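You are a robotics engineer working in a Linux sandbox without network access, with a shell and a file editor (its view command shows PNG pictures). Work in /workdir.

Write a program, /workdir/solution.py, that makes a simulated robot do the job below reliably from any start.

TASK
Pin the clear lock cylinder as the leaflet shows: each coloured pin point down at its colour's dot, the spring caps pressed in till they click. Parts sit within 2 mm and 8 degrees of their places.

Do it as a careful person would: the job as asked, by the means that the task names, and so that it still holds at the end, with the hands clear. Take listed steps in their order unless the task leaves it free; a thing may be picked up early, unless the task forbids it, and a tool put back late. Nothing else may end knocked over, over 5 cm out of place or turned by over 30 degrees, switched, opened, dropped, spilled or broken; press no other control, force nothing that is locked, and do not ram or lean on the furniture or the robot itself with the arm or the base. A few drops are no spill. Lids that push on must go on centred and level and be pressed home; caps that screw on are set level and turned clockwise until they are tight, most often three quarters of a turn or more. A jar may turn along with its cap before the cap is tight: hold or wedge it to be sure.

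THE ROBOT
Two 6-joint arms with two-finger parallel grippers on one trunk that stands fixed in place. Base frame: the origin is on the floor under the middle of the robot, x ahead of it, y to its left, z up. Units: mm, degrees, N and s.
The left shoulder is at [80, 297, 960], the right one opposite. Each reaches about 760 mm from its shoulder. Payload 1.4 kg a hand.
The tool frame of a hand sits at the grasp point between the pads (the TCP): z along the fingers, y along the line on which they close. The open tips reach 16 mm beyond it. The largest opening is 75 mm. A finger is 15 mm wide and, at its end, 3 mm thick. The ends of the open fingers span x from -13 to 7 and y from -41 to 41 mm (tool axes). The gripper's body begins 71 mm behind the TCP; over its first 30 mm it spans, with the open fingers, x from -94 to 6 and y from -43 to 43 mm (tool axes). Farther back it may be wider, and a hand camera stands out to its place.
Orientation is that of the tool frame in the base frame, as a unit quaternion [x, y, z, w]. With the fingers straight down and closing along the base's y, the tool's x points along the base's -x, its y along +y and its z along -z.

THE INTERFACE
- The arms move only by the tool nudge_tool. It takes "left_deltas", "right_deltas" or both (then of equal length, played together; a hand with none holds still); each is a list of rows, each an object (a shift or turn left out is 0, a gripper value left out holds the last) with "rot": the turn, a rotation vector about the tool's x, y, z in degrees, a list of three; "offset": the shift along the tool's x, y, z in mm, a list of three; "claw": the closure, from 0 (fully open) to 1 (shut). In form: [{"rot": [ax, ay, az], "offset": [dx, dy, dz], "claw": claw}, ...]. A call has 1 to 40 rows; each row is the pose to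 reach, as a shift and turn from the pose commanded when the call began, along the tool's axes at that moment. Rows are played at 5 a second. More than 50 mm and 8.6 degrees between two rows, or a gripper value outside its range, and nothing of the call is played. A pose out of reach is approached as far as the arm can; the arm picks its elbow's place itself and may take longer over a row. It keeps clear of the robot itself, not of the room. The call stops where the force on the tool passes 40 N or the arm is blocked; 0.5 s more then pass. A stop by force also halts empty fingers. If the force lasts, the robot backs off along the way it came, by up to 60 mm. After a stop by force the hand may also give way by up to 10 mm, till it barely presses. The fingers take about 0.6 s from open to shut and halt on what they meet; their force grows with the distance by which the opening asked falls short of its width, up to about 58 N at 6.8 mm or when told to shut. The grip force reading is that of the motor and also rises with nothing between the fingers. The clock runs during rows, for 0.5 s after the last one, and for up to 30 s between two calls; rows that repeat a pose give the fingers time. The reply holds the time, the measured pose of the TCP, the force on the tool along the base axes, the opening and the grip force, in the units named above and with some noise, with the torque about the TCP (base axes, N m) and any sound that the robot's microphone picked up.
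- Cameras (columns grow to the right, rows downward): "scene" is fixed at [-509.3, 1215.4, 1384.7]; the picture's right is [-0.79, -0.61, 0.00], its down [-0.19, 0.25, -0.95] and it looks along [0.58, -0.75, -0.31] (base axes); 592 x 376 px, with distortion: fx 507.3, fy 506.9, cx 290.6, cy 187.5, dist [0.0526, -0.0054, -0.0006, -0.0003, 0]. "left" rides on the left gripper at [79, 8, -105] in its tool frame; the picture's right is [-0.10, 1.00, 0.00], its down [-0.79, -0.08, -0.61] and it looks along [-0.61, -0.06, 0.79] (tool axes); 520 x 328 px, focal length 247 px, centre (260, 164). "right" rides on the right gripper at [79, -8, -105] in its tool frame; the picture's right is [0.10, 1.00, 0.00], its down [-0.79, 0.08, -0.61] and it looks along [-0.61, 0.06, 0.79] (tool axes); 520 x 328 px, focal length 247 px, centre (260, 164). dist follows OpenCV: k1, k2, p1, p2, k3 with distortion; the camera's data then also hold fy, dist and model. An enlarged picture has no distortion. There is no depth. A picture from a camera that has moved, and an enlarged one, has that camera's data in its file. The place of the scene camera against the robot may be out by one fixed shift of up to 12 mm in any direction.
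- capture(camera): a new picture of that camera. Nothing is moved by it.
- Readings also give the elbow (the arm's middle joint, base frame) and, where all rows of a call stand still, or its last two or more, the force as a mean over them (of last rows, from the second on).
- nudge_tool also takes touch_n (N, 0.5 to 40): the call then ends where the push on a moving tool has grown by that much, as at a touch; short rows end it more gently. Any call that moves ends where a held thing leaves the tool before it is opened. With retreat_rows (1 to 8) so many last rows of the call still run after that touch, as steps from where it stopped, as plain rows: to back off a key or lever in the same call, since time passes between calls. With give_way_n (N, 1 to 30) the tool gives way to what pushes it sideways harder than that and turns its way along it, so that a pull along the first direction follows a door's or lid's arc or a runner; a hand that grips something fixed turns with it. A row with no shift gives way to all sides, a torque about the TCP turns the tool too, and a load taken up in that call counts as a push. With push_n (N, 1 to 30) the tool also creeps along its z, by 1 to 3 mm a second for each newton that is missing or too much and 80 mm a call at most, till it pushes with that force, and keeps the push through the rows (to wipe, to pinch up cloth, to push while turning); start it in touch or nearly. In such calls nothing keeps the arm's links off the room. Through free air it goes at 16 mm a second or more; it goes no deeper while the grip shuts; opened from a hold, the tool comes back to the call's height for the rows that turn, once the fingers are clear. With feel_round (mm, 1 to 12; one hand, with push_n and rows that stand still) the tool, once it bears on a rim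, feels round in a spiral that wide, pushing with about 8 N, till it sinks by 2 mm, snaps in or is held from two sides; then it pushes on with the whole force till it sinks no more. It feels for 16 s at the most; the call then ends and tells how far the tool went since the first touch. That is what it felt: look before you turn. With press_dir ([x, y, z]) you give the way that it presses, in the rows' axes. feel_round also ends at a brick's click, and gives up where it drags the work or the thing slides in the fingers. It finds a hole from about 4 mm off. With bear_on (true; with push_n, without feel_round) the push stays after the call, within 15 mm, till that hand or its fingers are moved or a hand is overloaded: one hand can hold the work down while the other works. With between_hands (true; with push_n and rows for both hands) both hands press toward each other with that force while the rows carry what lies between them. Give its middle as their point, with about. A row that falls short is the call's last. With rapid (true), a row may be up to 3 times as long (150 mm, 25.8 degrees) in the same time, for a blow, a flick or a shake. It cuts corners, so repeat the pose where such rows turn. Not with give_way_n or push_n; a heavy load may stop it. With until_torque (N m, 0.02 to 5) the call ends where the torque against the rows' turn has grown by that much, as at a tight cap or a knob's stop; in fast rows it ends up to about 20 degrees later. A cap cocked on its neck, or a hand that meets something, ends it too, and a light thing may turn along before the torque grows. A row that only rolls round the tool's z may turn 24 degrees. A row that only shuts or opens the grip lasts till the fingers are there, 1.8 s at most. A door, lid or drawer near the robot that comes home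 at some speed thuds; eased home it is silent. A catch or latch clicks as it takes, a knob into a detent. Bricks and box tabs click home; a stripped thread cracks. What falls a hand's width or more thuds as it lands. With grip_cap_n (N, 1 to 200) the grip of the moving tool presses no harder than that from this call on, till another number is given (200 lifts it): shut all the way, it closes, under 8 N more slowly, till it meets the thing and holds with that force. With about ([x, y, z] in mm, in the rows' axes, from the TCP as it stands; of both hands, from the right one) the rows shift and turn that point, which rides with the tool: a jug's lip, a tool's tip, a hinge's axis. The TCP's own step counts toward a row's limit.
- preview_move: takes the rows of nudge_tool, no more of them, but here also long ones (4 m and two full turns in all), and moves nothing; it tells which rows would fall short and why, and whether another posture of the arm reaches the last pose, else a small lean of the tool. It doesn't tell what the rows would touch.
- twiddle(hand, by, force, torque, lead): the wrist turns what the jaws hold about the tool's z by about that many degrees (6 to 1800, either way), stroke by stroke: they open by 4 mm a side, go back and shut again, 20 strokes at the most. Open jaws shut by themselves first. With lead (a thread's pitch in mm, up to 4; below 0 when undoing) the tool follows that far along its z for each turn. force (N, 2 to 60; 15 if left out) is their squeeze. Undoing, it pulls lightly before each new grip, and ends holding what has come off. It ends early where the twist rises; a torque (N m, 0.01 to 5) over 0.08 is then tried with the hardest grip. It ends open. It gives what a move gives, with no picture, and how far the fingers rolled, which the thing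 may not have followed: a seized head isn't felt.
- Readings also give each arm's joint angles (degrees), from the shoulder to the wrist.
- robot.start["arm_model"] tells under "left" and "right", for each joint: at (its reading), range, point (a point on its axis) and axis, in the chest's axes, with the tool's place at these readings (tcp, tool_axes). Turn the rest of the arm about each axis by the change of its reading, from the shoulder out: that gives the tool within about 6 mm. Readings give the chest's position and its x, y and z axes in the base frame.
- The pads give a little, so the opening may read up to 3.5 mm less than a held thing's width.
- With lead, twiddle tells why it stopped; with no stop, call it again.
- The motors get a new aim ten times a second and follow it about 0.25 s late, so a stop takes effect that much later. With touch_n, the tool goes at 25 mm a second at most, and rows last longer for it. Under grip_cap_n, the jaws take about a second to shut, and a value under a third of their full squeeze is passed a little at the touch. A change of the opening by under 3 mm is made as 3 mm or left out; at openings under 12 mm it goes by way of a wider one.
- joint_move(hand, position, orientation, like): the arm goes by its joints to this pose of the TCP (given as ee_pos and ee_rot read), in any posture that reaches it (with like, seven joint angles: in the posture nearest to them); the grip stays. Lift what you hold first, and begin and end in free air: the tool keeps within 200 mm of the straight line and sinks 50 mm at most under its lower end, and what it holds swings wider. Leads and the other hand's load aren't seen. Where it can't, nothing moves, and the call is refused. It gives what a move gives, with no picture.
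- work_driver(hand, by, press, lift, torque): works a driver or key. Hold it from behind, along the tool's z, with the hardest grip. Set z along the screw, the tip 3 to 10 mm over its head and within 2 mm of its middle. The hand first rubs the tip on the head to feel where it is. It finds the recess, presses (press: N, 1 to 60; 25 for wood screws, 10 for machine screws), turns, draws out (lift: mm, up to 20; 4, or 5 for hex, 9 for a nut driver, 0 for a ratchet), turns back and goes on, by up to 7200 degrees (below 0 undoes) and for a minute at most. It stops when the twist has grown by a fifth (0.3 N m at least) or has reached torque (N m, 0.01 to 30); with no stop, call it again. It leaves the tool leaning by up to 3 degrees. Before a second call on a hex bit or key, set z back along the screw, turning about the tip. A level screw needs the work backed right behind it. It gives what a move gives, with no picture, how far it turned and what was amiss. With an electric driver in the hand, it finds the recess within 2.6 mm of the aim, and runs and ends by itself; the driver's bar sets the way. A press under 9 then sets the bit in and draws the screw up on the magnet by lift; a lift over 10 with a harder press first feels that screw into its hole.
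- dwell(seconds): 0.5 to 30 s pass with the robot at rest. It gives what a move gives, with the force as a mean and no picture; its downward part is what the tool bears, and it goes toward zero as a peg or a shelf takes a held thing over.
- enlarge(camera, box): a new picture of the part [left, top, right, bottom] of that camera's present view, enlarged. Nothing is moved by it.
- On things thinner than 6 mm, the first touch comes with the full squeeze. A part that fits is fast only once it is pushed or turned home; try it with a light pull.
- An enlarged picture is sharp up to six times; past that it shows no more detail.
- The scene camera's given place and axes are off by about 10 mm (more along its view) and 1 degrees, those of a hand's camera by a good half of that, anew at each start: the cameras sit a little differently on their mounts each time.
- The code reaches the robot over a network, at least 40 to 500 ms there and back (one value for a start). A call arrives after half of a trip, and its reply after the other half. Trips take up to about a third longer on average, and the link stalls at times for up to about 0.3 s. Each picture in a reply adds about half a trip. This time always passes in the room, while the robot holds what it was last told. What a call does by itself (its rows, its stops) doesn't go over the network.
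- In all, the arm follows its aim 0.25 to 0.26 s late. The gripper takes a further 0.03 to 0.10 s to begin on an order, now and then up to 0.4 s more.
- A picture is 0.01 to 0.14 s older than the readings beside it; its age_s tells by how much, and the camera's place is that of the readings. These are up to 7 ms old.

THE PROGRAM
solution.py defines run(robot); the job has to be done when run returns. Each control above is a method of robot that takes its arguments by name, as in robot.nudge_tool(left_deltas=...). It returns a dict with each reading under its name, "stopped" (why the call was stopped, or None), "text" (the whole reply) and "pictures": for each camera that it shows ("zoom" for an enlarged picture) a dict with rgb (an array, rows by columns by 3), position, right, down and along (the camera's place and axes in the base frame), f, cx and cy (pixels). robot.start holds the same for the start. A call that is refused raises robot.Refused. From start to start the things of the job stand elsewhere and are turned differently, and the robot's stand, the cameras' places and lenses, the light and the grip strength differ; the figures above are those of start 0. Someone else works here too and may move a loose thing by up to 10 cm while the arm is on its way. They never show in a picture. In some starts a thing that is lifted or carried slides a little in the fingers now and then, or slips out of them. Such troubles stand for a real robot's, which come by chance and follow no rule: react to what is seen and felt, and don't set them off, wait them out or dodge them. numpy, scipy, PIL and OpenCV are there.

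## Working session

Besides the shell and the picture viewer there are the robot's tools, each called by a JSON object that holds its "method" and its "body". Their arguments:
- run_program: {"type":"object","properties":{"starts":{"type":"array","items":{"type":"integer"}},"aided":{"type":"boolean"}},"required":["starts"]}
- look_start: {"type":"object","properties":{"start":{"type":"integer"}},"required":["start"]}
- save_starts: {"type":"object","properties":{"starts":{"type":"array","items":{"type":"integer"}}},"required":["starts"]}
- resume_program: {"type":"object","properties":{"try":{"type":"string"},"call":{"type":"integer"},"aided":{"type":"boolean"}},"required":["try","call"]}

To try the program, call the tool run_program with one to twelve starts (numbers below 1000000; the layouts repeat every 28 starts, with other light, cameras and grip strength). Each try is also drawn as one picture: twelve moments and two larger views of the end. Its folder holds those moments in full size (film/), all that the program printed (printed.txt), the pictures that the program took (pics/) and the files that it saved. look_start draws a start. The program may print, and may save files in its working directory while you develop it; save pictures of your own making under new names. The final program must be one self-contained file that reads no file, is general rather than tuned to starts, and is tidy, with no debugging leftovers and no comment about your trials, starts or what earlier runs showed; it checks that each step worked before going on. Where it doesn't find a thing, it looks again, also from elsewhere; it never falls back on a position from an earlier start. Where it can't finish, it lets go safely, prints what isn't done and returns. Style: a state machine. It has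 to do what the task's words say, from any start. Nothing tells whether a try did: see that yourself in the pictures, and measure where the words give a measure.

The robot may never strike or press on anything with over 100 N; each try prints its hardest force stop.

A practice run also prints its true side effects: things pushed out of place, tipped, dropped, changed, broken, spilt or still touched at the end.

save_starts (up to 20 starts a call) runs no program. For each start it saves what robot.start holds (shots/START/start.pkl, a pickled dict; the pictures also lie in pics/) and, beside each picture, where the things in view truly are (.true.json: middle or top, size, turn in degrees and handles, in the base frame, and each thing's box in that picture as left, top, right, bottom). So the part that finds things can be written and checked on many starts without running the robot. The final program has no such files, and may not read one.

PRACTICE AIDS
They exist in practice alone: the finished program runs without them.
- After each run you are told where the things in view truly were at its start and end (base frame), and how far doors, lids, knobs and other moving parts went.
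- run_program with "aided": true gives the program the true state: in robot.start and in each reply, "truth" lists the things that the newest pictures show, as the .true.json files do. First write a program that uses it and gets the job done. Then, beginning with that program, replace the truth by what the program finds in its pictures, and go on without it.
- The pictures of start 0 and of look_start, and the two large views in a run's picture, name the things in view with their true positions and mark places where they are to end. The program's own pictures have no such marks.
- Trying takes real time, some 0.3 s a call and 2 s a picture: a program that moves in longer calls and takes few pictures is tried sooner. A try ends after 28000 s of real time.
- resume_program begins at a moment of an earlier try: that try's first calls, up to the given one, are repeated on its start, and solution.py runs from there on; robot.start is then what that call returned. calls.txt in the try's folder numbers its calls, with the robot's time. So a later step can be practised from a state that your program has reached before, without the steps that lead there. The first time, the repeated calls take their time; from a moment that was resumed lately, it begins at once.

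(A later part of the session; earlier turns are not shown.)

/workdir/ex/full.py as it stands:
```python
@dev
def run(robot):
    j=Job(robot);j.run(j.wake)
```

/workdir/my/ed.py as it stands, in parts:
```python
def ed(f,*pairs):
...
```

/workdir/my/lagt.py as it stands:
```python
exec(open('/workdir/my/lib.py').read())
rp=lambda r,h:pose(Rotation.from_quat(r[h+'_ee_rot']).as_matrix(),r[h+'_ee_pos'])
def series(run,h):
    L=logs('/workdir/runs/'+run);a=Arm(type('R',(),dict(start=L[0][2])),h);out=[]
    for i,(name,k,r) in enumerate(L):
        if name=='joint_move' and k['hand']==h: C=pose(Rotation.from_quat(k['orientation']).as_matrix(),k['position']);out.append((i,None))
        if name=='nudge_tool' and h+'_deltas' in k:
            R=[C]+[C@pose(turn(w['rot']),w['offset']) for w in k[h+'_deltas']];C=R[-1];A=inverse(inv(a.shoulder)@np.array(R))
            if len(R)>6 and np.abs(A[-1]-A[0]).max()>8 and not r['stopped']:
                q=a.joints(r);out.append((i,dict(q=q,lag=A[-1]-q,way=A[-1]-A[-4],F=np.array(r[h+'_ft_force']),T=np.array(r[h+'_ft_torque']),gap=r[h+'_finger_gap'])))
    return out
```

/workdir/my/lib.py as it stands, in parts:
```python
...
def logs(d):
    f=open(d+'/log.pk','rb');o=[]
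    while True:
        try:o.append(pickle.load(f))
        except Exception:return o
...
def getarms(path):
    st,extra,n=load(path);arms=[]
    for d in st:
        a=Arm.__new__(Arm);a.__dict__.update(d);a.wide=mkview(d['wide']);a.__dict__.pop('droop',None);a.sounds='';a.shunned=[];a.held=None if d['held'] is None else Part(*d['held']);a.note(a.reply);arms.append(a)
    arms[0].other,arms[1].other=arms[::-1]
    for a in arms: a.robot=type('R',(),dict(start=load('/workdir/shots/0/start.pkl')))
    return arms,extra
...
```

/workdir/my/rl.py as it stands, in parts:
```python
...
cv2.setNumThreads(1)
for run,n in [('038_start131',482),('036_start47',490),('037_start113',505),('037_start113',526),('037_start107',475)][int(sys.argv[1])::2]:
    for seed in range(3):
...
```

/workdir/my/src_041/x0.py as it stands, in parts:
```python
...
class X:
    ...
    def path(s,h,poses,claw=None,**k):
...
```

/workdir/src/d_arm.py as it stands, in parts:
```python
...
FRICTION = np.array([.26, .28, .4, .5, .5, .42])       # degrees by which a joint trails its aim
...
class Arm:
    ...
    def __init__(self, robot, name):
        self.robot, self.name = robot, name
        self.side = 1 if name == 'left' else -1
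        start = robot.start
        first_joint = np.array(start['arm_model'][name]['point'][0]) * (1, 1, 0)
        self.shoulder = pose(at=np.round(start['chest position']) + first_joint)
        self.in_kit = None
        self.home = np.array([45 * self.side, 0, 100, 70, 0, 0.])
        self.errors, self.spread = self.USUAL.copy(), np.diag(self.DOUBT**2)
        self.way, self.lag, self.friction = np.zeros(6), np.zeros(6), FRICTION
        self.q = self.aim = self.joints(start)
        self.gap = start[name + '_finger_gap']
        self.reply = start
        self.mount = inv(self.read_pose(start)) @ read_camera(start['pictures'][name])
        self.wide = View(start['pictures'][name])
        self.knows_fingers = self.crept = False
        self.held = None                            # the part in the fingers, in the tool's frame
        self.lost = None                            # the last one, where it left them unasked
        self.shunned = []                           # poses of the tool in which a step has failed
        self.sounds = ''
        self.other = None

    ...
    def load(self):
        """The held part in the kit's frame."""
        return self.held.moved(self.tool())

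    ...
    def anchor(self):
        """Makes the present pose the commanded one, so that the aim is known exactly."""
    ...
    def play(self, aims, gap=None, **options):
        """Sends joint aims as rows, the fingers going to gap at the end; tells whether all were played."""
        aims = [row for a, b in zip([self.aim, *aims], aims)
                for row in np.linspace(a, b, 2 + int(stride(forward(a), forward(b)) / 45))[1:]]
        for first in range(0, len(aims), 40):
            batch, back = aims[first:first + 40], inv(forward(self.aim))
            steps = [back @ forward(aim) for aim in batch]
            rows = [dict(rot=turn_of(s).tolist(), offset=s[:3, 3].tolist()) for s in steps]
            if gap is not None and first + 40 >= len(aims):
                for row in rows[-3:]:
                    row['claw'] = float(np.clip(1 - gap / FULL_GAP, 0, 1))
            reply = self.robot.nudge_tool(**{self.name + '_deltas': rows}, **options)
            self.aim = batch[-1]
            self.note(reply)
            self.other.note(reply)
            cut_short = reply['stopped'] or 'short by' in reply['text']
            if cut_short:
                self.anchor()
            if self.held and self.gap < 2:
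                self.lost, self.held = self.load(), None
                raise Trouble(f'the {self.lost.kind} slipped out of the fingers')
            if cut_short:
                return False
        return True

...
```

View /workdir/my/a.png

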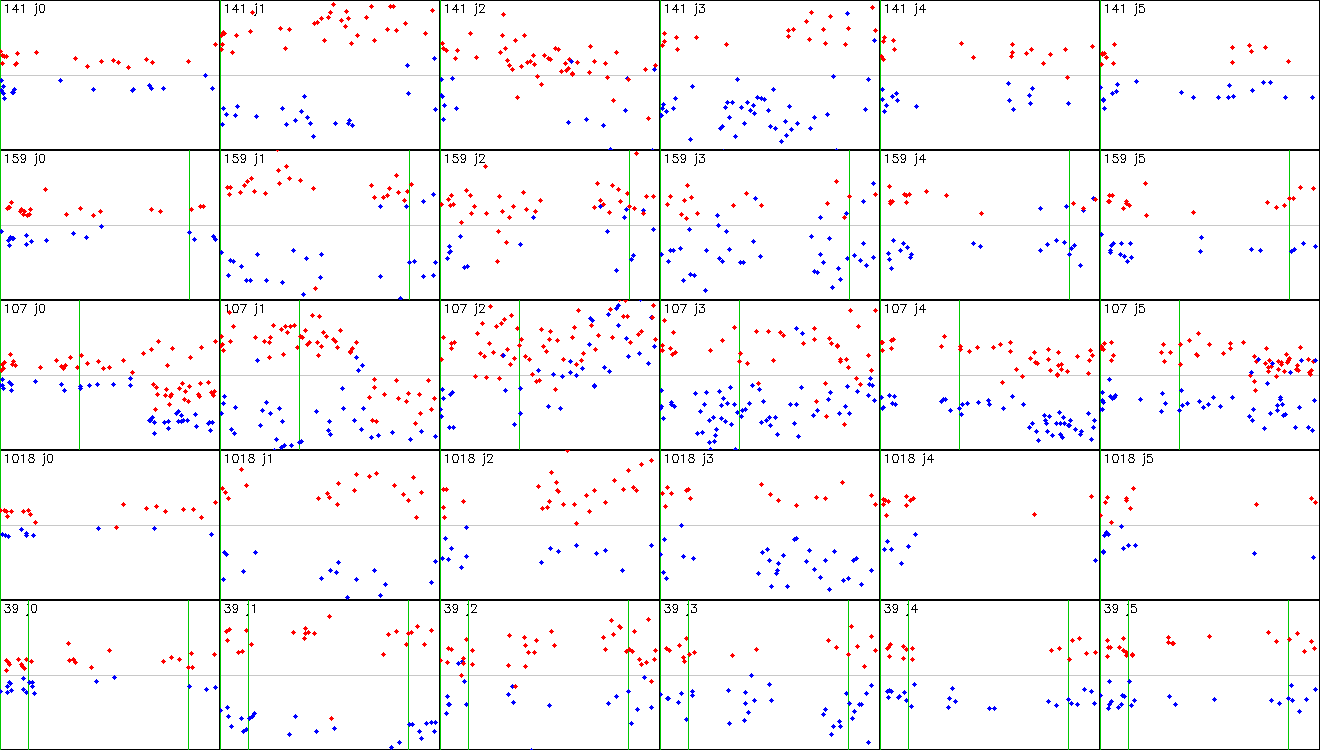

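```bash
cd /workdir && export OMP_NUM_THREADS=1 OPENBLAS_NUM_THREADS=1; cat > my/t.py <<'EOF'
exec(open('/workdir/my/lagt.py').read())
import re
S=series('037_start107','left');n=S[-1][0]
for i,s in S:
    if s and .55*n<i<.74*n: print(i,s['q'].round(),s['lag'],np.sign(s['way']).astype(int))
print(load('/workdir/shots/0/start.pkl')['arm_model']['left']['range'])
c=collections.Counter()
for d in glob.glob('/workdir/runs/03[678]_*')+glob.glob('/workdir/runs/041_*'):
    for name,k,r in logs(d)[1:]:
        if name=='nudge_tool':
            for l in r['text'].split('\n'):
                c[re.sub(r'[-\d.]+','',l)[:150]]+=1
for k,v in c.items(): print(v,k)
EOF
python3 my/t.py
```

```text
620 [-31.  52.  54.  31.   9. -11.] [-0.23  0.89 -0.68  0.85  0.61 -0.62] [-1  1 -1  1  1 -1]
631 [-31.  53.  57.  25.   9. -11.] [ 0.02 -0.26 -0.02  2.79 -0.15  0.19] [ 1 -1 -1 -1  1 -1]
633 [ 45.  -1. 100.  70.   0.  -0.] [ 0.29 -0.68  0.32  0.8  -0.67  0.43] [ 1 -1  1  1 -1  1]
671 [-44.  57.  66.  68.  30.  90.] [-0.07  0.47  0.04 -0.58  0.66  0.53] [-1  1 -1 -1  1  1]
672 [-54.  63.  63.  66.  33. 100.] [-0.21  0.45  0.28 -0.62  0.46  0.62] [-1  1 -1 -1  1  1]
680 [-25.  36. 112. -55.  -4.  -3.] [ 0.05  0.53  0.75 -1.61 -0.43 -0.45] [ 1  1  1 -1 -1 -1]
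694 [-28.  52.  50.  40.   6.  -8.] [-0.25 -0.91  0.96 -0.97  0.53 -0.55] [-1 -1  1 -1  1  0]
702 [-28.  52.  54.  36.   6.  -9.] [ 0.02  0.35 -0.01  0.94  0.11  0.18] [ 1 -1 -1 -1  1  1]
704 [-14.  35. 107.  13. -19.  30.] [-0.04  0.66  0.21 -0.59 -0.47  0.55] [-1  1  1 -1 -1 -1]
714 [-38.  63.  40.  63.  50. 105.] [-0.15  0.09  1.29 -1.24  0.79  0.81] [ 1 -1  1 -1  1  1]
726 [-23.  52.  48.  47.   9. -14.] [ 0.14 -1.09  0.28 -0.26 -0.6  -0.36] [-1 -1  1 -1  0 -1]
735 [-23.  52.  52.  43.   9. -14.] [-0.02  0.19  0.12  0.83 -0.02  0.1 ] [ 1 -1 -1 -1  1  1]
737 [ 45.  -1. 100.  70.   0.  -0.] [ 0.42 -0.67  0.44  0.63 -0.6   0.64] [ 1 -1  1  1 -1  1]
767 [ -28.   52.   53.   74.  -23. -103.] [-0.92 -0.45  0.61 -0.3  -1.04 -0.84] [-1  1 -1  1 -1 -1]
772 [-38.  56.  42.  69.  10.  73.] [-0.9  -0.99  1.13 -0.41  0.32 -0.  ] [-1  1 -1 -1  1  1]
778 [45.  0. 99. 70.  1. -0.] [ 0.5  -1.25  0.99  0.87 -1.01  0.06] [ 1 -1  1  1 -1 -1]
785 [ -6.  37.  79.  73. -20. -88.] [-0.85 -0.9   1.09 -0.17 -0.97 -0.9 ] [-1  1 -1  1 -1 -1]
790 [  15.   19.  106.   47.  -21. -106.] [-0.19 -2.01  1.59 -0.82 -0.99 -0.68] [ 1 -1  1 -1 -1 -1]
795 [-34.  46.  62.  62.  14.  35.] [-1.17 -0.24 -0.21  0.93  0.44 -0.13] [-1  1 -1  1  1  1]
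796 [-49.  55.  48.  66.  25.  79.] [-0.95 -0.09 -0.22  0.71  0.45  0.37] [-1  1 -1  1  1  1]
801 [-31.  44.  69.  66.  30.  84.] [-0.69 -1.84  0.51  0.7   0.25 -0.32] [ 1 -1  1  1  1  1]
806 [-17.  58.  40.  80.  22.  96.] [-0.25 -0.93  1.72 -0.53 -1.12  0.28] [ 1  1 -1  1 -1  1]
811 [-10.  34.  82.  63.  25.  95.] [-0.39 -2.42  1.98 -0.7   0.22 -0.84] [ 1 -1  1 -1  1 -1]
816 [ 45.   0. 100.  69.   1.  -1.] [ 0.68 -1.2   0.8   1.26 -1.3   0.3 ] [ 1 -1  1  1 -1 -1]
[[-148.0, 173.0], [-88.0, 118.0], [0.0, 0.0], [2.0, 175.0], [-88.0, 88.0], [2.0, 178.0], [-118.0, 118.0]]
18867 time: 
18867 left_ee_pos: [, , ]
18867 left_ee_rot: [, , , ]
18867 left_ft_force: [, , ]
18867 left_ft_torque: [, , ]
18867 left_finger_gap: 
18867 left_grasp_force: 
18867 left_joint angles: [, , , , , , ]
18867 left_elbow: [, , ]
18867 right_ee_pos: [, , ]
18867 right_ee_rot: [, , , ]
18867 right_ft_force: [, , ]
18867 right_ft_torque: [, , ]
18867 right_finger_gap: 
18867 right_grasp_force: 
18867 right_joint angles: [, , , , , , ]
18867 right_elbow: [, , ]
10840 left joints allow a turn about the tool's z of: [, ]
18867 chest position: [, , ]
18867 chest axes: [[, , ], [, , ], [, , ]]
8027 right joints allow a turn about the tool's z of: [, ]
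2197 left_mean force: [, , ]
2197 right_mean force: [, , ]
211 heard: snap
7 stopped in row  (right hand): the held thing left the tool; the commanded pose is now the measured one
1 right hand out of reach, approached as far as the arm can: row  (row : the arm can't take that pose from this posture; short by  mm and  degrees)
4 stopped in row  (left hand): the held thing left the tool; the commanded pose is now the measured one
472 head pan, tilt: [, ]
1 heard: thud
1 right hand out of reach, approached as far as the arm can: row  (row : the arm would meet the robot's body; short by  mm and  degrees)
```

```bash
cd /workdir && export OMP_NUM_THREADS=1 OPENBLAS_NUM_THREADS=1; cat > my/lag2.py <<'EOF'
exec(open('/workdir/my/lagt.py').read())
# joints 0,4,5 carry no weight: their lag should be +-friction
def dev_(S):
    e=[[s['lag'][j]-np.sign(s['way'][j])*FRICTION[j] for s in S if abs(s['way'][j])>1] for j in(0,4,5)]
    return [round(float(np.median(np.abs(x))),2) if len(x)>1 else None for x in e]
for d in sorted(sum([glob.glob('/workdir/runs/%s_*'%p) for p in sys.argv[1:]],[])):
    run=os.path.basename(d);L=logs(d)
    if len(L)<150: continue
    stops=[(i,'left' if 'left_deltas' in k else 'right') for i,(n,k,r) in enumerate(L) if n=='nudge_tool' and r['stopped']]
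    for h in('left','right'):
        S=[(i,s) for i,s in series(run,h) if s and s['gap']<40];cuts=[0]+[i for i,_ in stops]+[9999]
        if not stops: cuts=[0,len(L)*2//3,9999]
        seg=[dev_([s for i,s in S if a<i<b]) for a,b in zip(cuts,cuts[1:])]
        if stops or max(x or 0 for s in seg for x in s)>.25: print(run,h,[(i,'own' if w==h else 'OTHER') for i,w in stops],seg)
EOF
python3 my/lag2.py 035 036 037 038 041
```

```text
035_start36 left [] [[0.04, 0.09, 0.12], [0.12, 0.32, 0.21]]
035_start39 left [(116, 'OTHER'), (767, 'OTHER')] [[0.11, 0.09, 0.14], [0.11, 0.25, 0.26], [None, None, None]]
035_start39 right [(116, 'own'), (767, 'own')] [[0.07, 0.09, 0.13], [0.1, 0.12, 0.18], [0.11, 0.08, 0.17]]
035_start44 left [(561, 'own')] [[0.11, 0.11, 0.17], [0.11, 0.08, 0.16]]
035_start44 right [(561, 'OTHER')] [[0.1, 0.07, 0.14], [0.36, None, 0.24]]
036_start42 right [] [[0.06, 0.17, 0.12], [0.06, None, 0.28]]
036_start53 left [(191, 'OTHER'), (722, 'own')] [[0.08, 0.14, 0.07], [0.06, 0.28, 0.22], [None, None, None]]
036_start53 right [(191, 'own'), (722, 'OTHER')] [[0.05, 0.18, 0.11], [0.17, None, None], [None, None, None]]
036_start58 right [] [[0.04, 0.15, 0.09], [0.23, None, 0.28]]
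036_start84 left [(567, 'own')] [[0.05, 0.1, 0.09], [0.11, 0.25, 0.1]]
036_start84 right [(567, 'OTHER')] [[0.09, 0.15, 0.15], [None, None, None]]
037_start107 left [(407, 'own'), (747, 'OTHER')] [[0.07, 0.09, 0.12], [0.05, 0.06, 0.18], [0.64, 0.41, 0.31]]
037_start107 right [(407, 'OTHER'), (747, 'own')] [[0.1, 0.16, 0.12], [0.18, None, None], [0.08, 0.14, 0.11]]
037_start110 left [(154, 'OTHER')] [[0.1, 0.16, 0.06], [0.19, 0.14, 0.24]]
037_start110 right [(154, 'own')] [[0.09, 0.07, 0.11], [0.1, 0.09, 0.09]]
037_start115 left [(631, 'OTHER'), (657, 'OTHER')] [[0.12, 0.19, 0.15], [None, None, None], [None, None, None]]
037_start115 right [(631, 'own'), (657, 'own')] [[0.06, 0.06, 0.15], [0.03, 0.16, 0.09], [0.16, 0.06, 0.09]]
037_start122 left [(136, 'OTHER'), (415, 'own')] [[0.12, 0.08, 0.11], [0.21, 0.61, 0.26], [0.13, 0.09, 0.1]]
037_start122 right [(136, 'own'), (415, 'OTHER')] [[0.04, 0.07, 0.12], [0.08, 0.08, 0.09], [0.12, 0.09, 0.09]]
038_start114 right [] [[0.05, 0.16, 0.07], [0.12, None, 0.29]]
041_start141 right [] [[0.12, 0.08, 0.1], [0.1, 0.07, 0.26]]
041_start159 left [(654, 'OTHER')] [[0.07, 0.09, 0.1], [0.2, None, 0.1]]
041_start159 right [(654, 'own')] [[0.05, 0.12, 0.09], [0.08, 0.1, 0.11]]
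```

```bash
cd /workdir && cat > /tmp/e.py <<'EOF'
exec(open('/workdir/my/ed.py').read())
ed('d_arm.py',"""            if cut_short:
                self.anchor()
""","""            if cut_short:
                # A stop takes the aims of both arms away.
                self.other.anchor()
                self.anchor()
""")
EOF
python3 /tmp/e.py; my/b.sh ex/full.py; rm -rf runs/03[0-4]_*/views.pk runs/03[0-4]_*/pics; python3 -c "print([(k,k%28) for k in (1008,1020,1022,1024,1026,1029,1033,1035,1046,1039)])"
```

```text
[(1008, 0), (1020, 12), (1022, 14), (1024, 16), (1026, 18), (1029, 21), (1033, 25), (1035, 27), (1046, 10), (1039, 3)]
```

{"method": "run_program", "body": {"starts": [1008,1020,1022,1024,1026,1029,1033,1035,1046,1039]}}

```text
start 1008: the program did not end by itself; ended at 45420 s after 31045 calls; force stops 0; side effects: none; picture: runs/044_start1008/film.png
truly, at the start (base frame, mm): cylinder core middle [419.0, -459.0, 767.0], turned 166.0 degrees; giant key middle [582.0, -181.0, 780.0], turned -90.0 degrees; green key pin middle [389.0, 156.0, 763.0], turned 73.0 degrees; driver pin middle [551.0, 348.0, 750.0], turned 129.0 degrees; purple key pin middle [440.0, 185.0, 768.0], turned -90.0 degrees; driver pin middle [525.0, 240.0, 761.0], turned -90.0 degrees; orange key pin middle [486.0, 314.0, 765.0], turned 48.0 degrees; driver pin middle [516.0, 203.0, 761.0], turned 134.0 degrees; red key pin middle [423.0, 363.0, 746.0], turned 176.0 degrees; driver pin middle [623.0, 298.0, 761.0], turned -144.0 degrees; yellow key pin middle [344.0, 273.0, 762.0], turned 66.0 degrees; driver pin middle [583.0, 240.0, 761.0], turned -90.0 degrees; blue key pin middle [440.0, 240.0, 766.0], turned -90.0 degrees; driver pin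 middle [583.0, 155.0, 761.0], turned -33.0 degrees; spring cap middle [378.0, 118.0, 771.0], turned -90.0 degrees; spring cap middle [378.0, 76.0, 771.0], turned -90.0 degrees
truly, at the end (base frame, mm): cylinder core middle [419.0, -459.0, 767.0], turned 166.0 degrees; giant key middle [582.0, -181.0, 780.0], turned -90.0 degrees; green key pin middle [389.0, 156.0, 763.0], turned 73.0 degrees; driver pin middle [551.0, 348.0, 750.0], turned 129.0 degrees; purple key pin middle [440.0, 185.0, 768.0], turned -90.0 degrees; driver pin middle [525.0, 240.0, 761.0], turned -90.0 degrees; orange key pin middle [486.0, 314.0, 765.0], turned 48.0 degrees; driver pin middle [516.0, 203.0, 761.0], turned 134.0 degrees; red key pin middle [423.0, 363.0, 746.0], turned 176.0 degrees; driver pin middle [623.0, 298.0, 761.0], turned -144.0 degrees; yellow key pin middle [344.0, 273.0, 762.0], turned 66.0 degrees; driver pin middle [583.0, 240.0, 761.0], turned -90.0 degrees; blue key pin middle [440.0, 240.0, 766.0], turned -90.0 degrees; driver pin middle [583.0, 155.0, 761.0], turned -33.0 degrees; spring cap middle [378.0, 118.0, 771.0], turned -90.0 degrees; spring cap middle [378.0, 76.0, 771.0], turned -90.0 degrees

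start 1020: the program ran to its end; ended at 2136 s after 1103 calls; force stops 0; side effects: none; picture: runs/044_start1020/film.png
truly, at the start (base frame, mm): cylinder core middle [425.0, -316.0, 773.0], turned 89.0 degrees; giant key middle [532.0, -181.0, 780.0], turned -90.0 degrees; green key pin middle [293.0, 167.0, 763.0], turned -12.0 degrees; driver pin middle [437.0, 311.0, 761.0], turned 60.0 degrees; purple key pin middle [390.0, 185.0, 768.0], turned -90.0 degrees; driver pin middle [507.0, 248.0, 761.0], turned 123.0 degrees; orange key pin middle [403.0, 363.0, 754.0], turned -76.0 degrees; driver pin middle [494.0, 170.0, 761.0], turned -42.0 degrees; red key pin middle [333.0, 371.0, 750.0], turned -26.0 degrees; driver pin middle [557.0, 272.0, 761.0], turned -125.0 degrees; yellow key pin middle [361.0, 233.0, 762.0], turned -165.0 degrees; driver pin middle [581.0, 202.0, 761.0], turned 20.0 degrees; blue key pin middle [413.0, 256.0, 766.0], turned -113.0 degrees; driver pin middle [533.0, 185.0, 761.0], turned -90.0 degrees; spring cap middle [360.0, 152.0, 758.0], turned 24.0 degrees; spring cap middle [328.0, 76.0, 771.0], turned -90.0 degrees
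truly, at the end (base frame, mm): cylinder core middle [445.0, 32.0, 798.0], turned -90.0 degrees; giant key middle [444.0, 0.0, 793.0], turned -90.0 degrees; driver pin middle [445.0, 85.0, 833.0], turned 29.0 degrees; purple key pin middle [445.0, 68.0, 806.0], turned -108.0 degrees; driver pin middle [444.0, 49.0, 833.0], turned 102.0 degrees; orange key pin middle [444.0, 49.0, 809.0], turned -126.0 degrees; driver pin middle [445.0, 32.0, 833.0], turned -54.0 degrees; red key pin middle [445.0, 32.0, 813.0], turned -74.0 degrees; driver pin middle [444.0, 14.0, 833.0], turned -156.0 degrees; yellow key pin middle [445.0, 14.0, 812.0], turned 161.0 degrees; driver pin middle [444.0, 68.0, 833.0], turned -2.0 degrees; blue key pin middle [444.0, -4.0, 807.0], turned -136.0 degrees; driver pin middle [444.0, -4.0, 833.0], turned -106.0 degrees; spring cap middle [445.0, 86.0, 863.0], turned 105.0 degrees; spring cap middle [445.0, 68.0, 863.0], turned -35.0 degrees; spring cap middle [445.0, 50.0, 863.0], turned -132.0 degrees

start 1022: the program ran to its end; ended at 1488 s after 733 calls; force stops 0; side effects: none; picture: runs/044_start1022/film.png
truly, at the start (base frame, mm): cylinder core middle [481.0, -268.0, 775.0], turned -91.0 degrees; giant key middle [532.0, -181.0, 780.0], turned -90.0 degrees; green key pin middle [332.0, 185.0, 763.0], turned -90.0 degrees; driver pin middle [425.0, 346.0, 750.0], turned -12.0 degrees; purple key pin middle [390.0, 185.0, 768.0], turned -90.0 degrees; driver pin middle [430.0, 249.0, 761.0], turned -156.0 degrees; orange key pin middle [376.0, 339.0, 765.0], turned 163.0 degrees; driver pin middle [418.0, 200.0, 761.0], turned 145.0 degrees; red key pin middle [341.0, 363.0, 750.0], turned 73.0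 degrees; driver pin middle [554.0, 330.0, 761.0], turned 127.0 degrees; yellow key pin middle [342.0, 217.0, 762.0], turned 10.0 degrees; driver pin middle [533.0, 240.0, 761.0], turned -90.0 degrees; blue key pin middle [390.0, 240.0, 766.0], turned -90.0 degrees; driver pin middle [577.0, 195.0, 761.0], turned -44.0 degrees; spring cap middle [328.0, 118.0, 771.0], turned -90.0 degrees; spring cap middle [328.0, 76.0, 771.0], turned -90.0 degrees
truly, at the end (base frame, mm): cylinder core middle [445.0, 32.0, 798.0], turned -90.0 degrees; giant key middle [444.0, 0.0, 793.0], turned -90.0 degrees; driver pin middle [445.0, 14.0, 833.0], turned -55.0 degrees; purple key pin middle [445.0, 68.0, 806.0], turned -104.0 degrees; driver pin middle [445.0, 86.0, 833.0], turned -177.0 degrees; orange key pin middle [445.0, 50.0, 809.0], turned 124.0 degrees; driver pin middle [445.0, 68.0, 833.0], turned 137.0 degrees; red key pin middle [445.0, 32.0, 813.0], turned 23.0 degrees; driver pin middle [445.0, 32.0, 833.0], turned 107.0 degrees; yellow key pin middle [445.0, 15.0, 812.0], turned -13.0 degrees; driver pin middle [444.0, -3.0, 833.0], turned -132.0 degrees; blue key pin middle [445.0, -3.0, 807.0], turned -120.0 degrees; driver pin middle [445.0, 50.0, 833.0], turned -91.0 degrees; spring cap middle [445.0, 86.0, 863.0], turned -43.0 degrees; spring cap middle [445.0, 68.0, 863.0], turned -41.0 degrees; spring cap middle [445.0, 50.0, 863.0], turned -6.0 degrees

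start 1024: the program ran to its end; ended at 1193 s after 671 calls; force stops 0; side effects: none; picture: runs/044_start1024/film.png
truly, at the start (base frame, mm): cylinder core middle [452.0, -327.0, 777.0], turned -170.0 degrees; giant key middle [582.0, -231.0, 780.0], turned -90.0 degrees; green key pin middle [380.0, 100.0, 763.0], turned -111.0 degrees; driver pin middle [498.0, 305.0, 746.0], turned -180.0 degrees; purple key pin middle [460.0, 123.0, 768.0], turned 69.0 degrees; driver pin middle [495.0, 196.0, 761.0], turned -37.0 degrees; orange key pin middle [450.0, 272.0, 765.0], turned -92.0 degrees; driver pin middle [551.0, 134.0, 761.0], turned -97.0 degrees; red key pin middle [424.0, 310.0, 750.0], turned 140.0 degrees; driver pin middle [618.0, 308.0, 746.0], turned -180.0 degrees; yellow key pin middle [342.0, 208.0, 762.0], turned -163.0 degrees; driver pin middle [626.0, 155.0, 761.0], turned -66.0 degrees; blue key pin middle [463.0, 209.0, 766.0], turned 174.0 degrees; driver pin middle [622.0, 123.0, 761.0], turned -125.0 degrees; spring cap middle [354.0, 59.0, 758.0], turned 29.0 degrees; spring cap middle [378.0, 26.0, 771.0], turned -90.0 degrees
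truly, at the end (base frame, mm): cylinder core middle [494.0, -18.0, 798.0], turned -90.0 degrees; giant key middle [495.0, -50.0, 793.0], turned -90.0 degrees; green key pin middle [495.0, 35.0, 810.0], turned -79.0 degrees; driver pin middle [495.0, -37.0, 833.0], turned 7.0 degrees; purple key pin middle [495.0, 18.0, 806.0], turned 50.0 degrees; driver pin middle [494.0, 36.0, 833.0], turned -51.0 degrees; orange key pin middle [494.0, -1.0, 809.0], turned -133.0 degrees; driver pin middle [495.0, -18.0, 833.0], turned -105.0 degrees; red key pin middle [495.0, -19.0, 813.0], turned 109.0 degrees; driver pin middle [495.0, -55.0, 833.0], turned 3.0 degrees; yellow key pin middle [494.0, -36.0, 812.0], turned -176.0 degrees; driver pin middle [494.0, 18.0, 833.0], turned -74.0 degrees; blue key pin middle [494.0, -54.0, 807.0], turned 143.0 degrees; driver pin middle [494.0, -1.0, 833.0], turned -134.0 degrees; spring cap middle [495.0, 36.0, 863.0], turned 104.0 degrees; spring cap middle [495.0, 18.0, 863.0], turned -81.0 degrees

start 1026: the program ran to its end; ended at 1135 s after 658 calls; force stops 0; side effects: none; picture: runs/044_start1026/film.png
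truly, at the start (base frame, mm): cylinder core middle [316.0, -309.0, 777.0], turned 16.0 degrees; giant key middle [532.0, -281.0, 780.0], turned -90.0 degrees; green key pin middle [332.0, 85.0, 763.0], turned -90.0 degrees; driver pin middle [491.0, 263.0, 750.0], turned 150.0 degrees; purple key pin middle [390.0, 85.0, 768.0], turned -90.0 degrees; driver pin middle [447.0, 100.0, 761.0], turned -126.0 degrees; orange key pin middle [430.0, 215.0, 765.0], turned 83.0 degrees; driver pin middle [453.0, 43.0, 761.0], turned -19.0 degrees; red key pin middle [343.0, 271.0, 750.0], turned -64.0 degrees; driver pin middle [562.0, 194.0, 761.0], turned 54.0 degrees; yellow key pin middle [367.0, 136.0, 762.0], turned 13.0 degrees; driver pin middle [533.0, 140.0, 761.0], turned -90.0 degrees; blue key pin middle [414.0, 154.0, 766.0], turned 128.0 degrees; driver pin middle [533.0, 85.0, 761.0], turned -90.0 degrees; spring cap middle [328.0, 18.0, 771.0], turned -90.0 degrees; spring cap middle [328.0, -24.0, 771.0], turned -90.0 degrees
truly, at the end (base frame, mm): cylinder core middle [445.0, -68.0, 798.0], turned -90.0 degrees; giant key middle [445.0, -100.0, 793.0], turned -90.0 degrees; green key pin middle [445.0, -15.0, 810.0], turned -89.0 degrees; driver pin middle [445.0, -14.0, 833.0], turned 120.0 degrees; purple key pin middle [445.0, -33.0, 806.0], turned -105.0 degrees; driver pin middle [445.0, -33.0, 833.0], turned -134.0 degrees; orange key pin middle [445.0, -50.0, 809.0], turned 41.0 degrees; driver pin middle [444.0, -104.0, 833.0], turned -33.0 degrees; red key pin middle [444.0, -68.0, 813.0], turned -104.0 degrees; driver pin middle [445.0, -50.0, 833.0], turned 24.0 degrees; yellow key pin middle [444.0, -86.0, 812.0], turned -15.0 degrees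; driver pin middle [444.0, -86.0, 833.0], turned -120.0 degrees; blue key pin middle [444.0, -105.0, 807.0], turned 100.0 degrees; driver pin middle [445.0, -68.0, 833.0], turned -124.0 degrees; spring cap middle [445.0, -15.0, 863.0], turned -20.0 degrees; spring cap middle [445.0, -33.0, 863.0], turned -171.0 degrees

start 1029: the program ran to its end; ended at 1821 s after 999 calls; force stops 0; side effects: none; picture: runs/044_start1029/film.png
truly, at the start (base frame, mm): cylinder core middle [395.0, -204.0, 780.0], turned -90.0 degrees; giant key middle [582.0, -181.0, 780.0], turned -90.0 degrees; green key pin middle [382.0, 185.0, 763.0], turned -90.0 degrees; driver pin middle [553.0, 333.0, 761.0], turned 35.0 degrees; purple key pin middle [440.0, 185.0, 768.0], turned -90.0 degrees; driver pin middle [525.0, 240.0, 761.0], turned -90.0 degrees; orange key pin middle [483.0, 261.0, 765.0], turned 169.0 degrees; driver pin middle [521.0, 145.0, 761.0], turned 97.0 degrees; red key pin middle [378.0, 371.0, 750.0], turned -178.0 degrees; driver pin middle [590.0, 272.0, 761.0], turned -139.0 degrees; yellow key pin middle [388.0, 218.0, 762.0], turned -5.0 degrees; driver pin middle [621.0, 242.0, 761.0], turned -115.0 degrees; blue key pin middle [433.0, 221.0, 766.0], turned -137.0 degrees; driver pin middle [622.0, 201.0, 761.0], turned -10.0 degrees; spring cap middle [378.0, 118.0, 771.0], turned -90.0 degrees; spring cap middle [297.0, 56.0, 747.0], turned -142.0 degrees
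truly, at the end (base frame, mm): cylinder core middle [495.0, 32.0, 798.0], turned -90.0 degrees; giant key middle [495.0, 0.0, 793.0], turned -90.0 degrees; green key pin middle [494.0, 87.0, 810.0], turned -105.0 degrees; driver pin middle [495.0, 68.0, 833.0], turned 7.0 degrees; purple key pin middle [495.0, 68.0, 806.0], turned -105.0 degrees; driver pin middle [495.0, -4.0, 833.0], turned -109.0 degrees; orange key pin middle [495.0, 51.0, 809.0], turned 77.0 degrees; driver pin middle [495.0, 49.0, 833.0], turned 105.0 degrees; red key pin middle [495.0, 32.0, 813.0], turned -101.0 degrees; driver pin middle [495.0, 14.0, 833.0], turned -166.0 degrees; yellow key pin middle [496.0, 14.0, 812.0], turned -13.0 degrees; driver pin middle [494.0, 86.0, 833.0], turned -135.0 degrees; blue key pin middle [496.0, -4.0, 807.0], turned -168.0 degrees; driver pin middle [494.0, 32.0, 833.0], turned -32.0 degrees; spring cap middle [495.0, 86.0, 863.0], turned -72.0 degrees; spring cap middle [495.0, 50.0, 863.0], turned 180.0 degrees

start 1033: the program ran to its end; ended at 1010 s after 644 calls; force stops 0; side effects: none; picture: runs/044_start1033/film.png
truly, at the start (base frame, mm): cylinder core middle [425.0, -285.0, 775.0], turned 150.0 degrees; giant key middle [632.0, -181.0, 780.0], turned -90.0 degrees; green key pin middle [436.0, 160.0, 763.0], turned 133.0 degrees; driver pin middle [557.0, 371.0, 750.0], turned 32.0 degrees; purple key pin middle [490.0, 185.0, 768.0], turned -90.0 degrees; driver pin middle [610.0, 211.0, 761.0], turned -145.0 degrees; orange key pin middle [534.0, 323.0, 765.0], turned 109.0 degrees; driver pin middle [578.0, 164.0, 761.0], turned -90.0 degrees; red key pin middle [458.0, 354.0, 750.0], turned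 83.0 degrees; driver pin middle [681.0, 317.0, 761.0], turned -105.0 degrees; yellow key pin middle [432.0, 240.0, 762.0], turned -90.0 degrees; driver pin middle [633.0, 240.0, 761.0], turned -90.0 degrees; blue key pin middle [514.0, 240.0, 766.0], turned -90.0 degrees; driver pin middle [656.0, 182.0, 761.0], turned -71.0 degrees; spring cap middle [428.0, 118.0, 771.0], turned -90.0 degrees; spring cap middle [403.0, 84.0, 758.0], turned 66.0 degrees
truly, at the end (base frame, mm): cylinder core middle [545.0, 32.0, 798.0], turned -90.0 degrees; giant key middle [544.0, 0.0, 793.0], turned -90.0 degrees; green key pin middle [545.0, 86.0, 810.0], turned 127.0 degrees; driver pin middle [545.0, 68.0, 833.0], turned 1.0 degrees; purple key pin middle [545.0, 67.0, 806.0], turned -104.0 degrees; driver pin middle [545.0, 14.0, 833.0], turned -158.0 degrees; orange key pin middle [544.0, 50.0, 809.0], turned 80.0 degrees; driver pin middle [544.0, 49.0, 833.0], turned -101.0 degrees; red key pin middle [544.0, 31.0, 813.0], turned 9.0 degrees; driver pin middle [545.0, 85.0, 833.0], turned -135.0 degrees; yellow key pin middle [545.0, 14.0, 812.0], turned -74.0 degrees; driver pin middle [545.0, 31.0, 833.0], turned -102.0 degrees; blue key pin middle [545.0, -4.0, 807.0], turned -119.0 degrees; driver pin middle [545.0, -4.0, 833.0], turned -108.0 degrees; spring cap middle [545.0, 68.0, 863.0], turned -91.0 degrees; spring cap middle [545.0, 86.0, 863.0], turned 131.0 degrees

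start 1035: the program ran to its end; ended at 1409 s after 666 calls; force stops 0; side effects: none; picture: runs/044_start1035/film.png
truly, at the start (base frame, mm): cylinder core middle [473.0, -247.0, 775.0], turned -170.0 degrees; giant key middle [682.0, -231.0, 780.0], turned -90.0 degrees; green key pin middle [504.0, 136.0, 763.0], turned -126.0 degrees; driver pin middle [656.0, 344.0, 750.0], turned -86.0 degrees; purple key pin middle [546.0, 170.0, 762.0], turned 53.0 degrees; driver pin middle [651.0, 172.0, 761.0], turned -108.0 degrees; orange key pin middle [548.0, 272.0, 765.0], turned -130.0 degrees; driver pin middle [596.0, 135.0, 761.0], turned 50.0 degrees; red key pin middle [482.0, 245.0, 760.0], turned -90.0 degrees; driver pin middle [694.0, 289.0, 761.0], turned -162.0 degrees; yellow key pin middle [441.0, 221.0, 762.0], turned -133.0 degrees; driver pin middle [719.0, 190.0, 761.0], turned -65.0 degrees; blue key pin middle [560.0, 201.0, 766.0], turned -41.0 degrees; driver pin middle [677.0, 117.0, 761.0], turned -171.0 degrees; spring cap middle [451.0, 62.0, 758.0], turned 30.0 degrees; spring cap middle [478.0, 26.0, 771.0], turned -90.0 degrees
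truly, at the end (base frame, mm): cylinder core middle [595.0, -18.0, 798.0], turned -90.0 degrees; giant key middle [595.0, -51.0, 793.0], turned -90.0 degrees; green key pin middle [594.0, 36.0, 810.0], turned -134.0 degrees; driver pin middle [594.0, 35.0, 833.0], turned -99.0 degrees; purple key pin middle [595.0, 18.0, 806.0], turned -50.0 degrees; driver pin middle [594.0, -1.0, 833.0], turned -131.0 degrees; orange key pin middle [595.0, 0.0, 809.0], turned -151.0 degrees; driver pin middle [595.0, 18.0, 833.0], turned 57.0 degrees; red key pin middle [595.0, -18.0, 813.0], turned -102.0 degrees; driver pin middle [594.0, -37.0, 833.0], turned 172.0 degrees; yellow key pin middle [594.0, -37.0, 812.0], turned -165.0 degrees; driver pin middle [595.0, -19.0, 833.0], turned -82.0 degrees; blue key pin middle [595.0, -54.0, 807.0], turned -81.0 degrees; driver pin middle [595.0, -55.0, 833.0], turned 180.0 degrees; spring cap middle [595.0, 35.0, 863.0], turned 138.0 degrees; spring cap middle [595.0, 17.0, 863.0], turned -71.0 degrees

start 1046: the program ran to its end; ended at 1375 s after 762 calls; force stops 0; side effects: none; picture: runs/044_start1046/film.png
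truly, at the start (base frame, mm): cylinder core middle [430.0, -233.0, 777.0], turned -9.0 degrees; giant key middle [582.0, -131.0, 780.0], turned -90.0 degrees; green key pin middle [351.0, 250.0, 763.0], turned -11.0 degrees; driver pin middle [513.0, 443.0, 750.0], turned -173.0 degrees; purple key pin middle [440.0, 235.0, 768.0], turned -90.0 degrees; driver pin middle [500.0, 297.0, 761.0], turned 68.0 degrees; orange key pin middle [453.0, 402.0, 754.0], turned -105.0 degrees; driver pin middle [478.0, 236.0, 761.0], turned -22.0 degrees; red key pin middle [401.0, 425.0, 750.0], turned -125.0 degrees; driver pin middle [615.0, 431.0, 750.0], turned -39.0 degrees; yellow key pin middle [361.0, 301.0, 762.0], turned -50.0 degrees; driver pin middle [554.0, 290.0, 761.0], turned -133.0 degrees; blue key pin middle [440.0, 290.0, 766.0], turned -90.0 degrees; driver pin middle [583.0, 235.0, 761.0], turned -90.0 degrees; spring cap middle [352.0, 175.0, 758.0], turned 43.0 degrees; spring cap middle [378.0, 126.0, 771.0], turned -90.0 degrees
truly, at the end (base frame, mm): cylinder core middle [495.0, 82.0, 798.0], turned -90.0 degrees; giant key middle [494.0, 50.0, 793.0], turned -90.0 degrees; driver pin middle [495.0, 136.0, 833.0], turned 142.0 degrees; driver pin middle [494.0, 100.0, 833.0], turned 52.0 degrees; driver pin middle [495.0, 64.0, 833.0], turned -48.0 degrees; driver pin middle [495.0, 118.0, 833.0], turned -77.0 degrees; driver pin middle [494.0, 46.0, 833.0], turned -165.0 degrees; blue key pin middle [494.0, 46.0, 807.0], turned -118.0 degrees; driver pin middle [495.0, 81.0, 833.0], turned -103.0 degrees; spring cap middle [495.0, 136.0, 863.0], turned 135.0 degrees; spring cap middle [495.0, 118.0, 863.0], turned -19.0 degrees; spring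 cap middle [495.0, 82.0, 863.0], turned -133.0 degrees; spring cap middle [495.0, 46.0, 863.0], turned -94.0 degrees; spring cap middle [495.0, 64.0, 863.0], turned -57.0 degrees; spring cap middle [495.0, 100.0, 863.0], turned -103.0 degrees

start 1039: the program ran to its end; ended at 1199 s after 718 calls; force stops 0; side effects: none; picture: runs/044_start1039/film.png
truly, at the start (base frame, mm): cylinder core middle [492.0, -418.0, 778.0], turned -159.0 degrees; giant key middle [632.0, -331.0, 780.0], turned -90.0 degrees; green key pin middle [402.0, 41.0, 763.0], turned -79.0 degrees; driver pin middle [526.0, 216.0, 750.0], turned -104.0 degrees; purple key pin middle [490.0, 35.0, 768.0], turned -90.0 degrees; driver pin middle [547.0, 75.0, 761.0], turned -132.0 degrees; orange key pin middle [458.0, 229.0, 754.0], turned -33.0 degrees; driver pin middle [525.0, 41.0, 761.0], turned 82.0 degrees; red key pin middle [429.0, 202.0, 746.0], turned 5.0 degrees; driver pin middle [659.0, 170.0, 761.0], turned 16.0 degrees; yellow key pin middle [417.0, 109.0, 762.0], turned 20.0 degrees; driver pin middle [658.0, 68.0, 761.0], turned -44.0 degrees; blue key pin middle [490.0, 90.0, 766.0], turned -90.0 degrees; driver pin middle [602.0, 5.0, 761.0], turned -140.0 degrees; spring cap middle [403.0, -16.0, 758.0], turned -88.0 degrees; spring cap middle [428.0, -74.0, 771.0], turned -90.0 degrees
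truly, at the end (base frame, mm): cylinder core middle [545.0, -118.0, 798.0], turned -90.0 degrees; giant key middle [545.0, -150.0, 793.0], turned -90.0 degrees; green key pin middle [545.0, -64.0, 810.0], turned -101.0 degrees; driver pin middle [545.0, -64.0, 833.0], turned -135.0 degrees; driver pin middle [544.0, -82.0, 833.0], turned -148.0 degrees; orange key pin middle [545.0, -101.0, 809.0], turned -59.0 degrees; driver pin middle [545.0, -100.0, 833.0], turned 75.0 degrees; red key pin middle [545.0, -119.0, 813.0], turned -82.0 degrees; driver pin middle [544.0, -155.0, 833.0], turned 6.0 degrees; yellow key pin middle [544.0, -136.0, 812.0], turned -16.0 degrees; driver pin middle [545.0, -136.0, 833.0], turned -63.0 degrees; driver pin middle [545.0, -119.0, 833.0], turned -147.0 degrees; spring cap middle [545.0, -101.0, 863.0], turned 80.0 degrees; spring cap middle [545.0, -83.0, 863.0], turned -104.0 degrees; spring cap middle [545.0, -65.0, 863.0], turned 166.0 degrees; spring cap middle [545.0, -155.0, 863.0], turned 150.0 degrees
```

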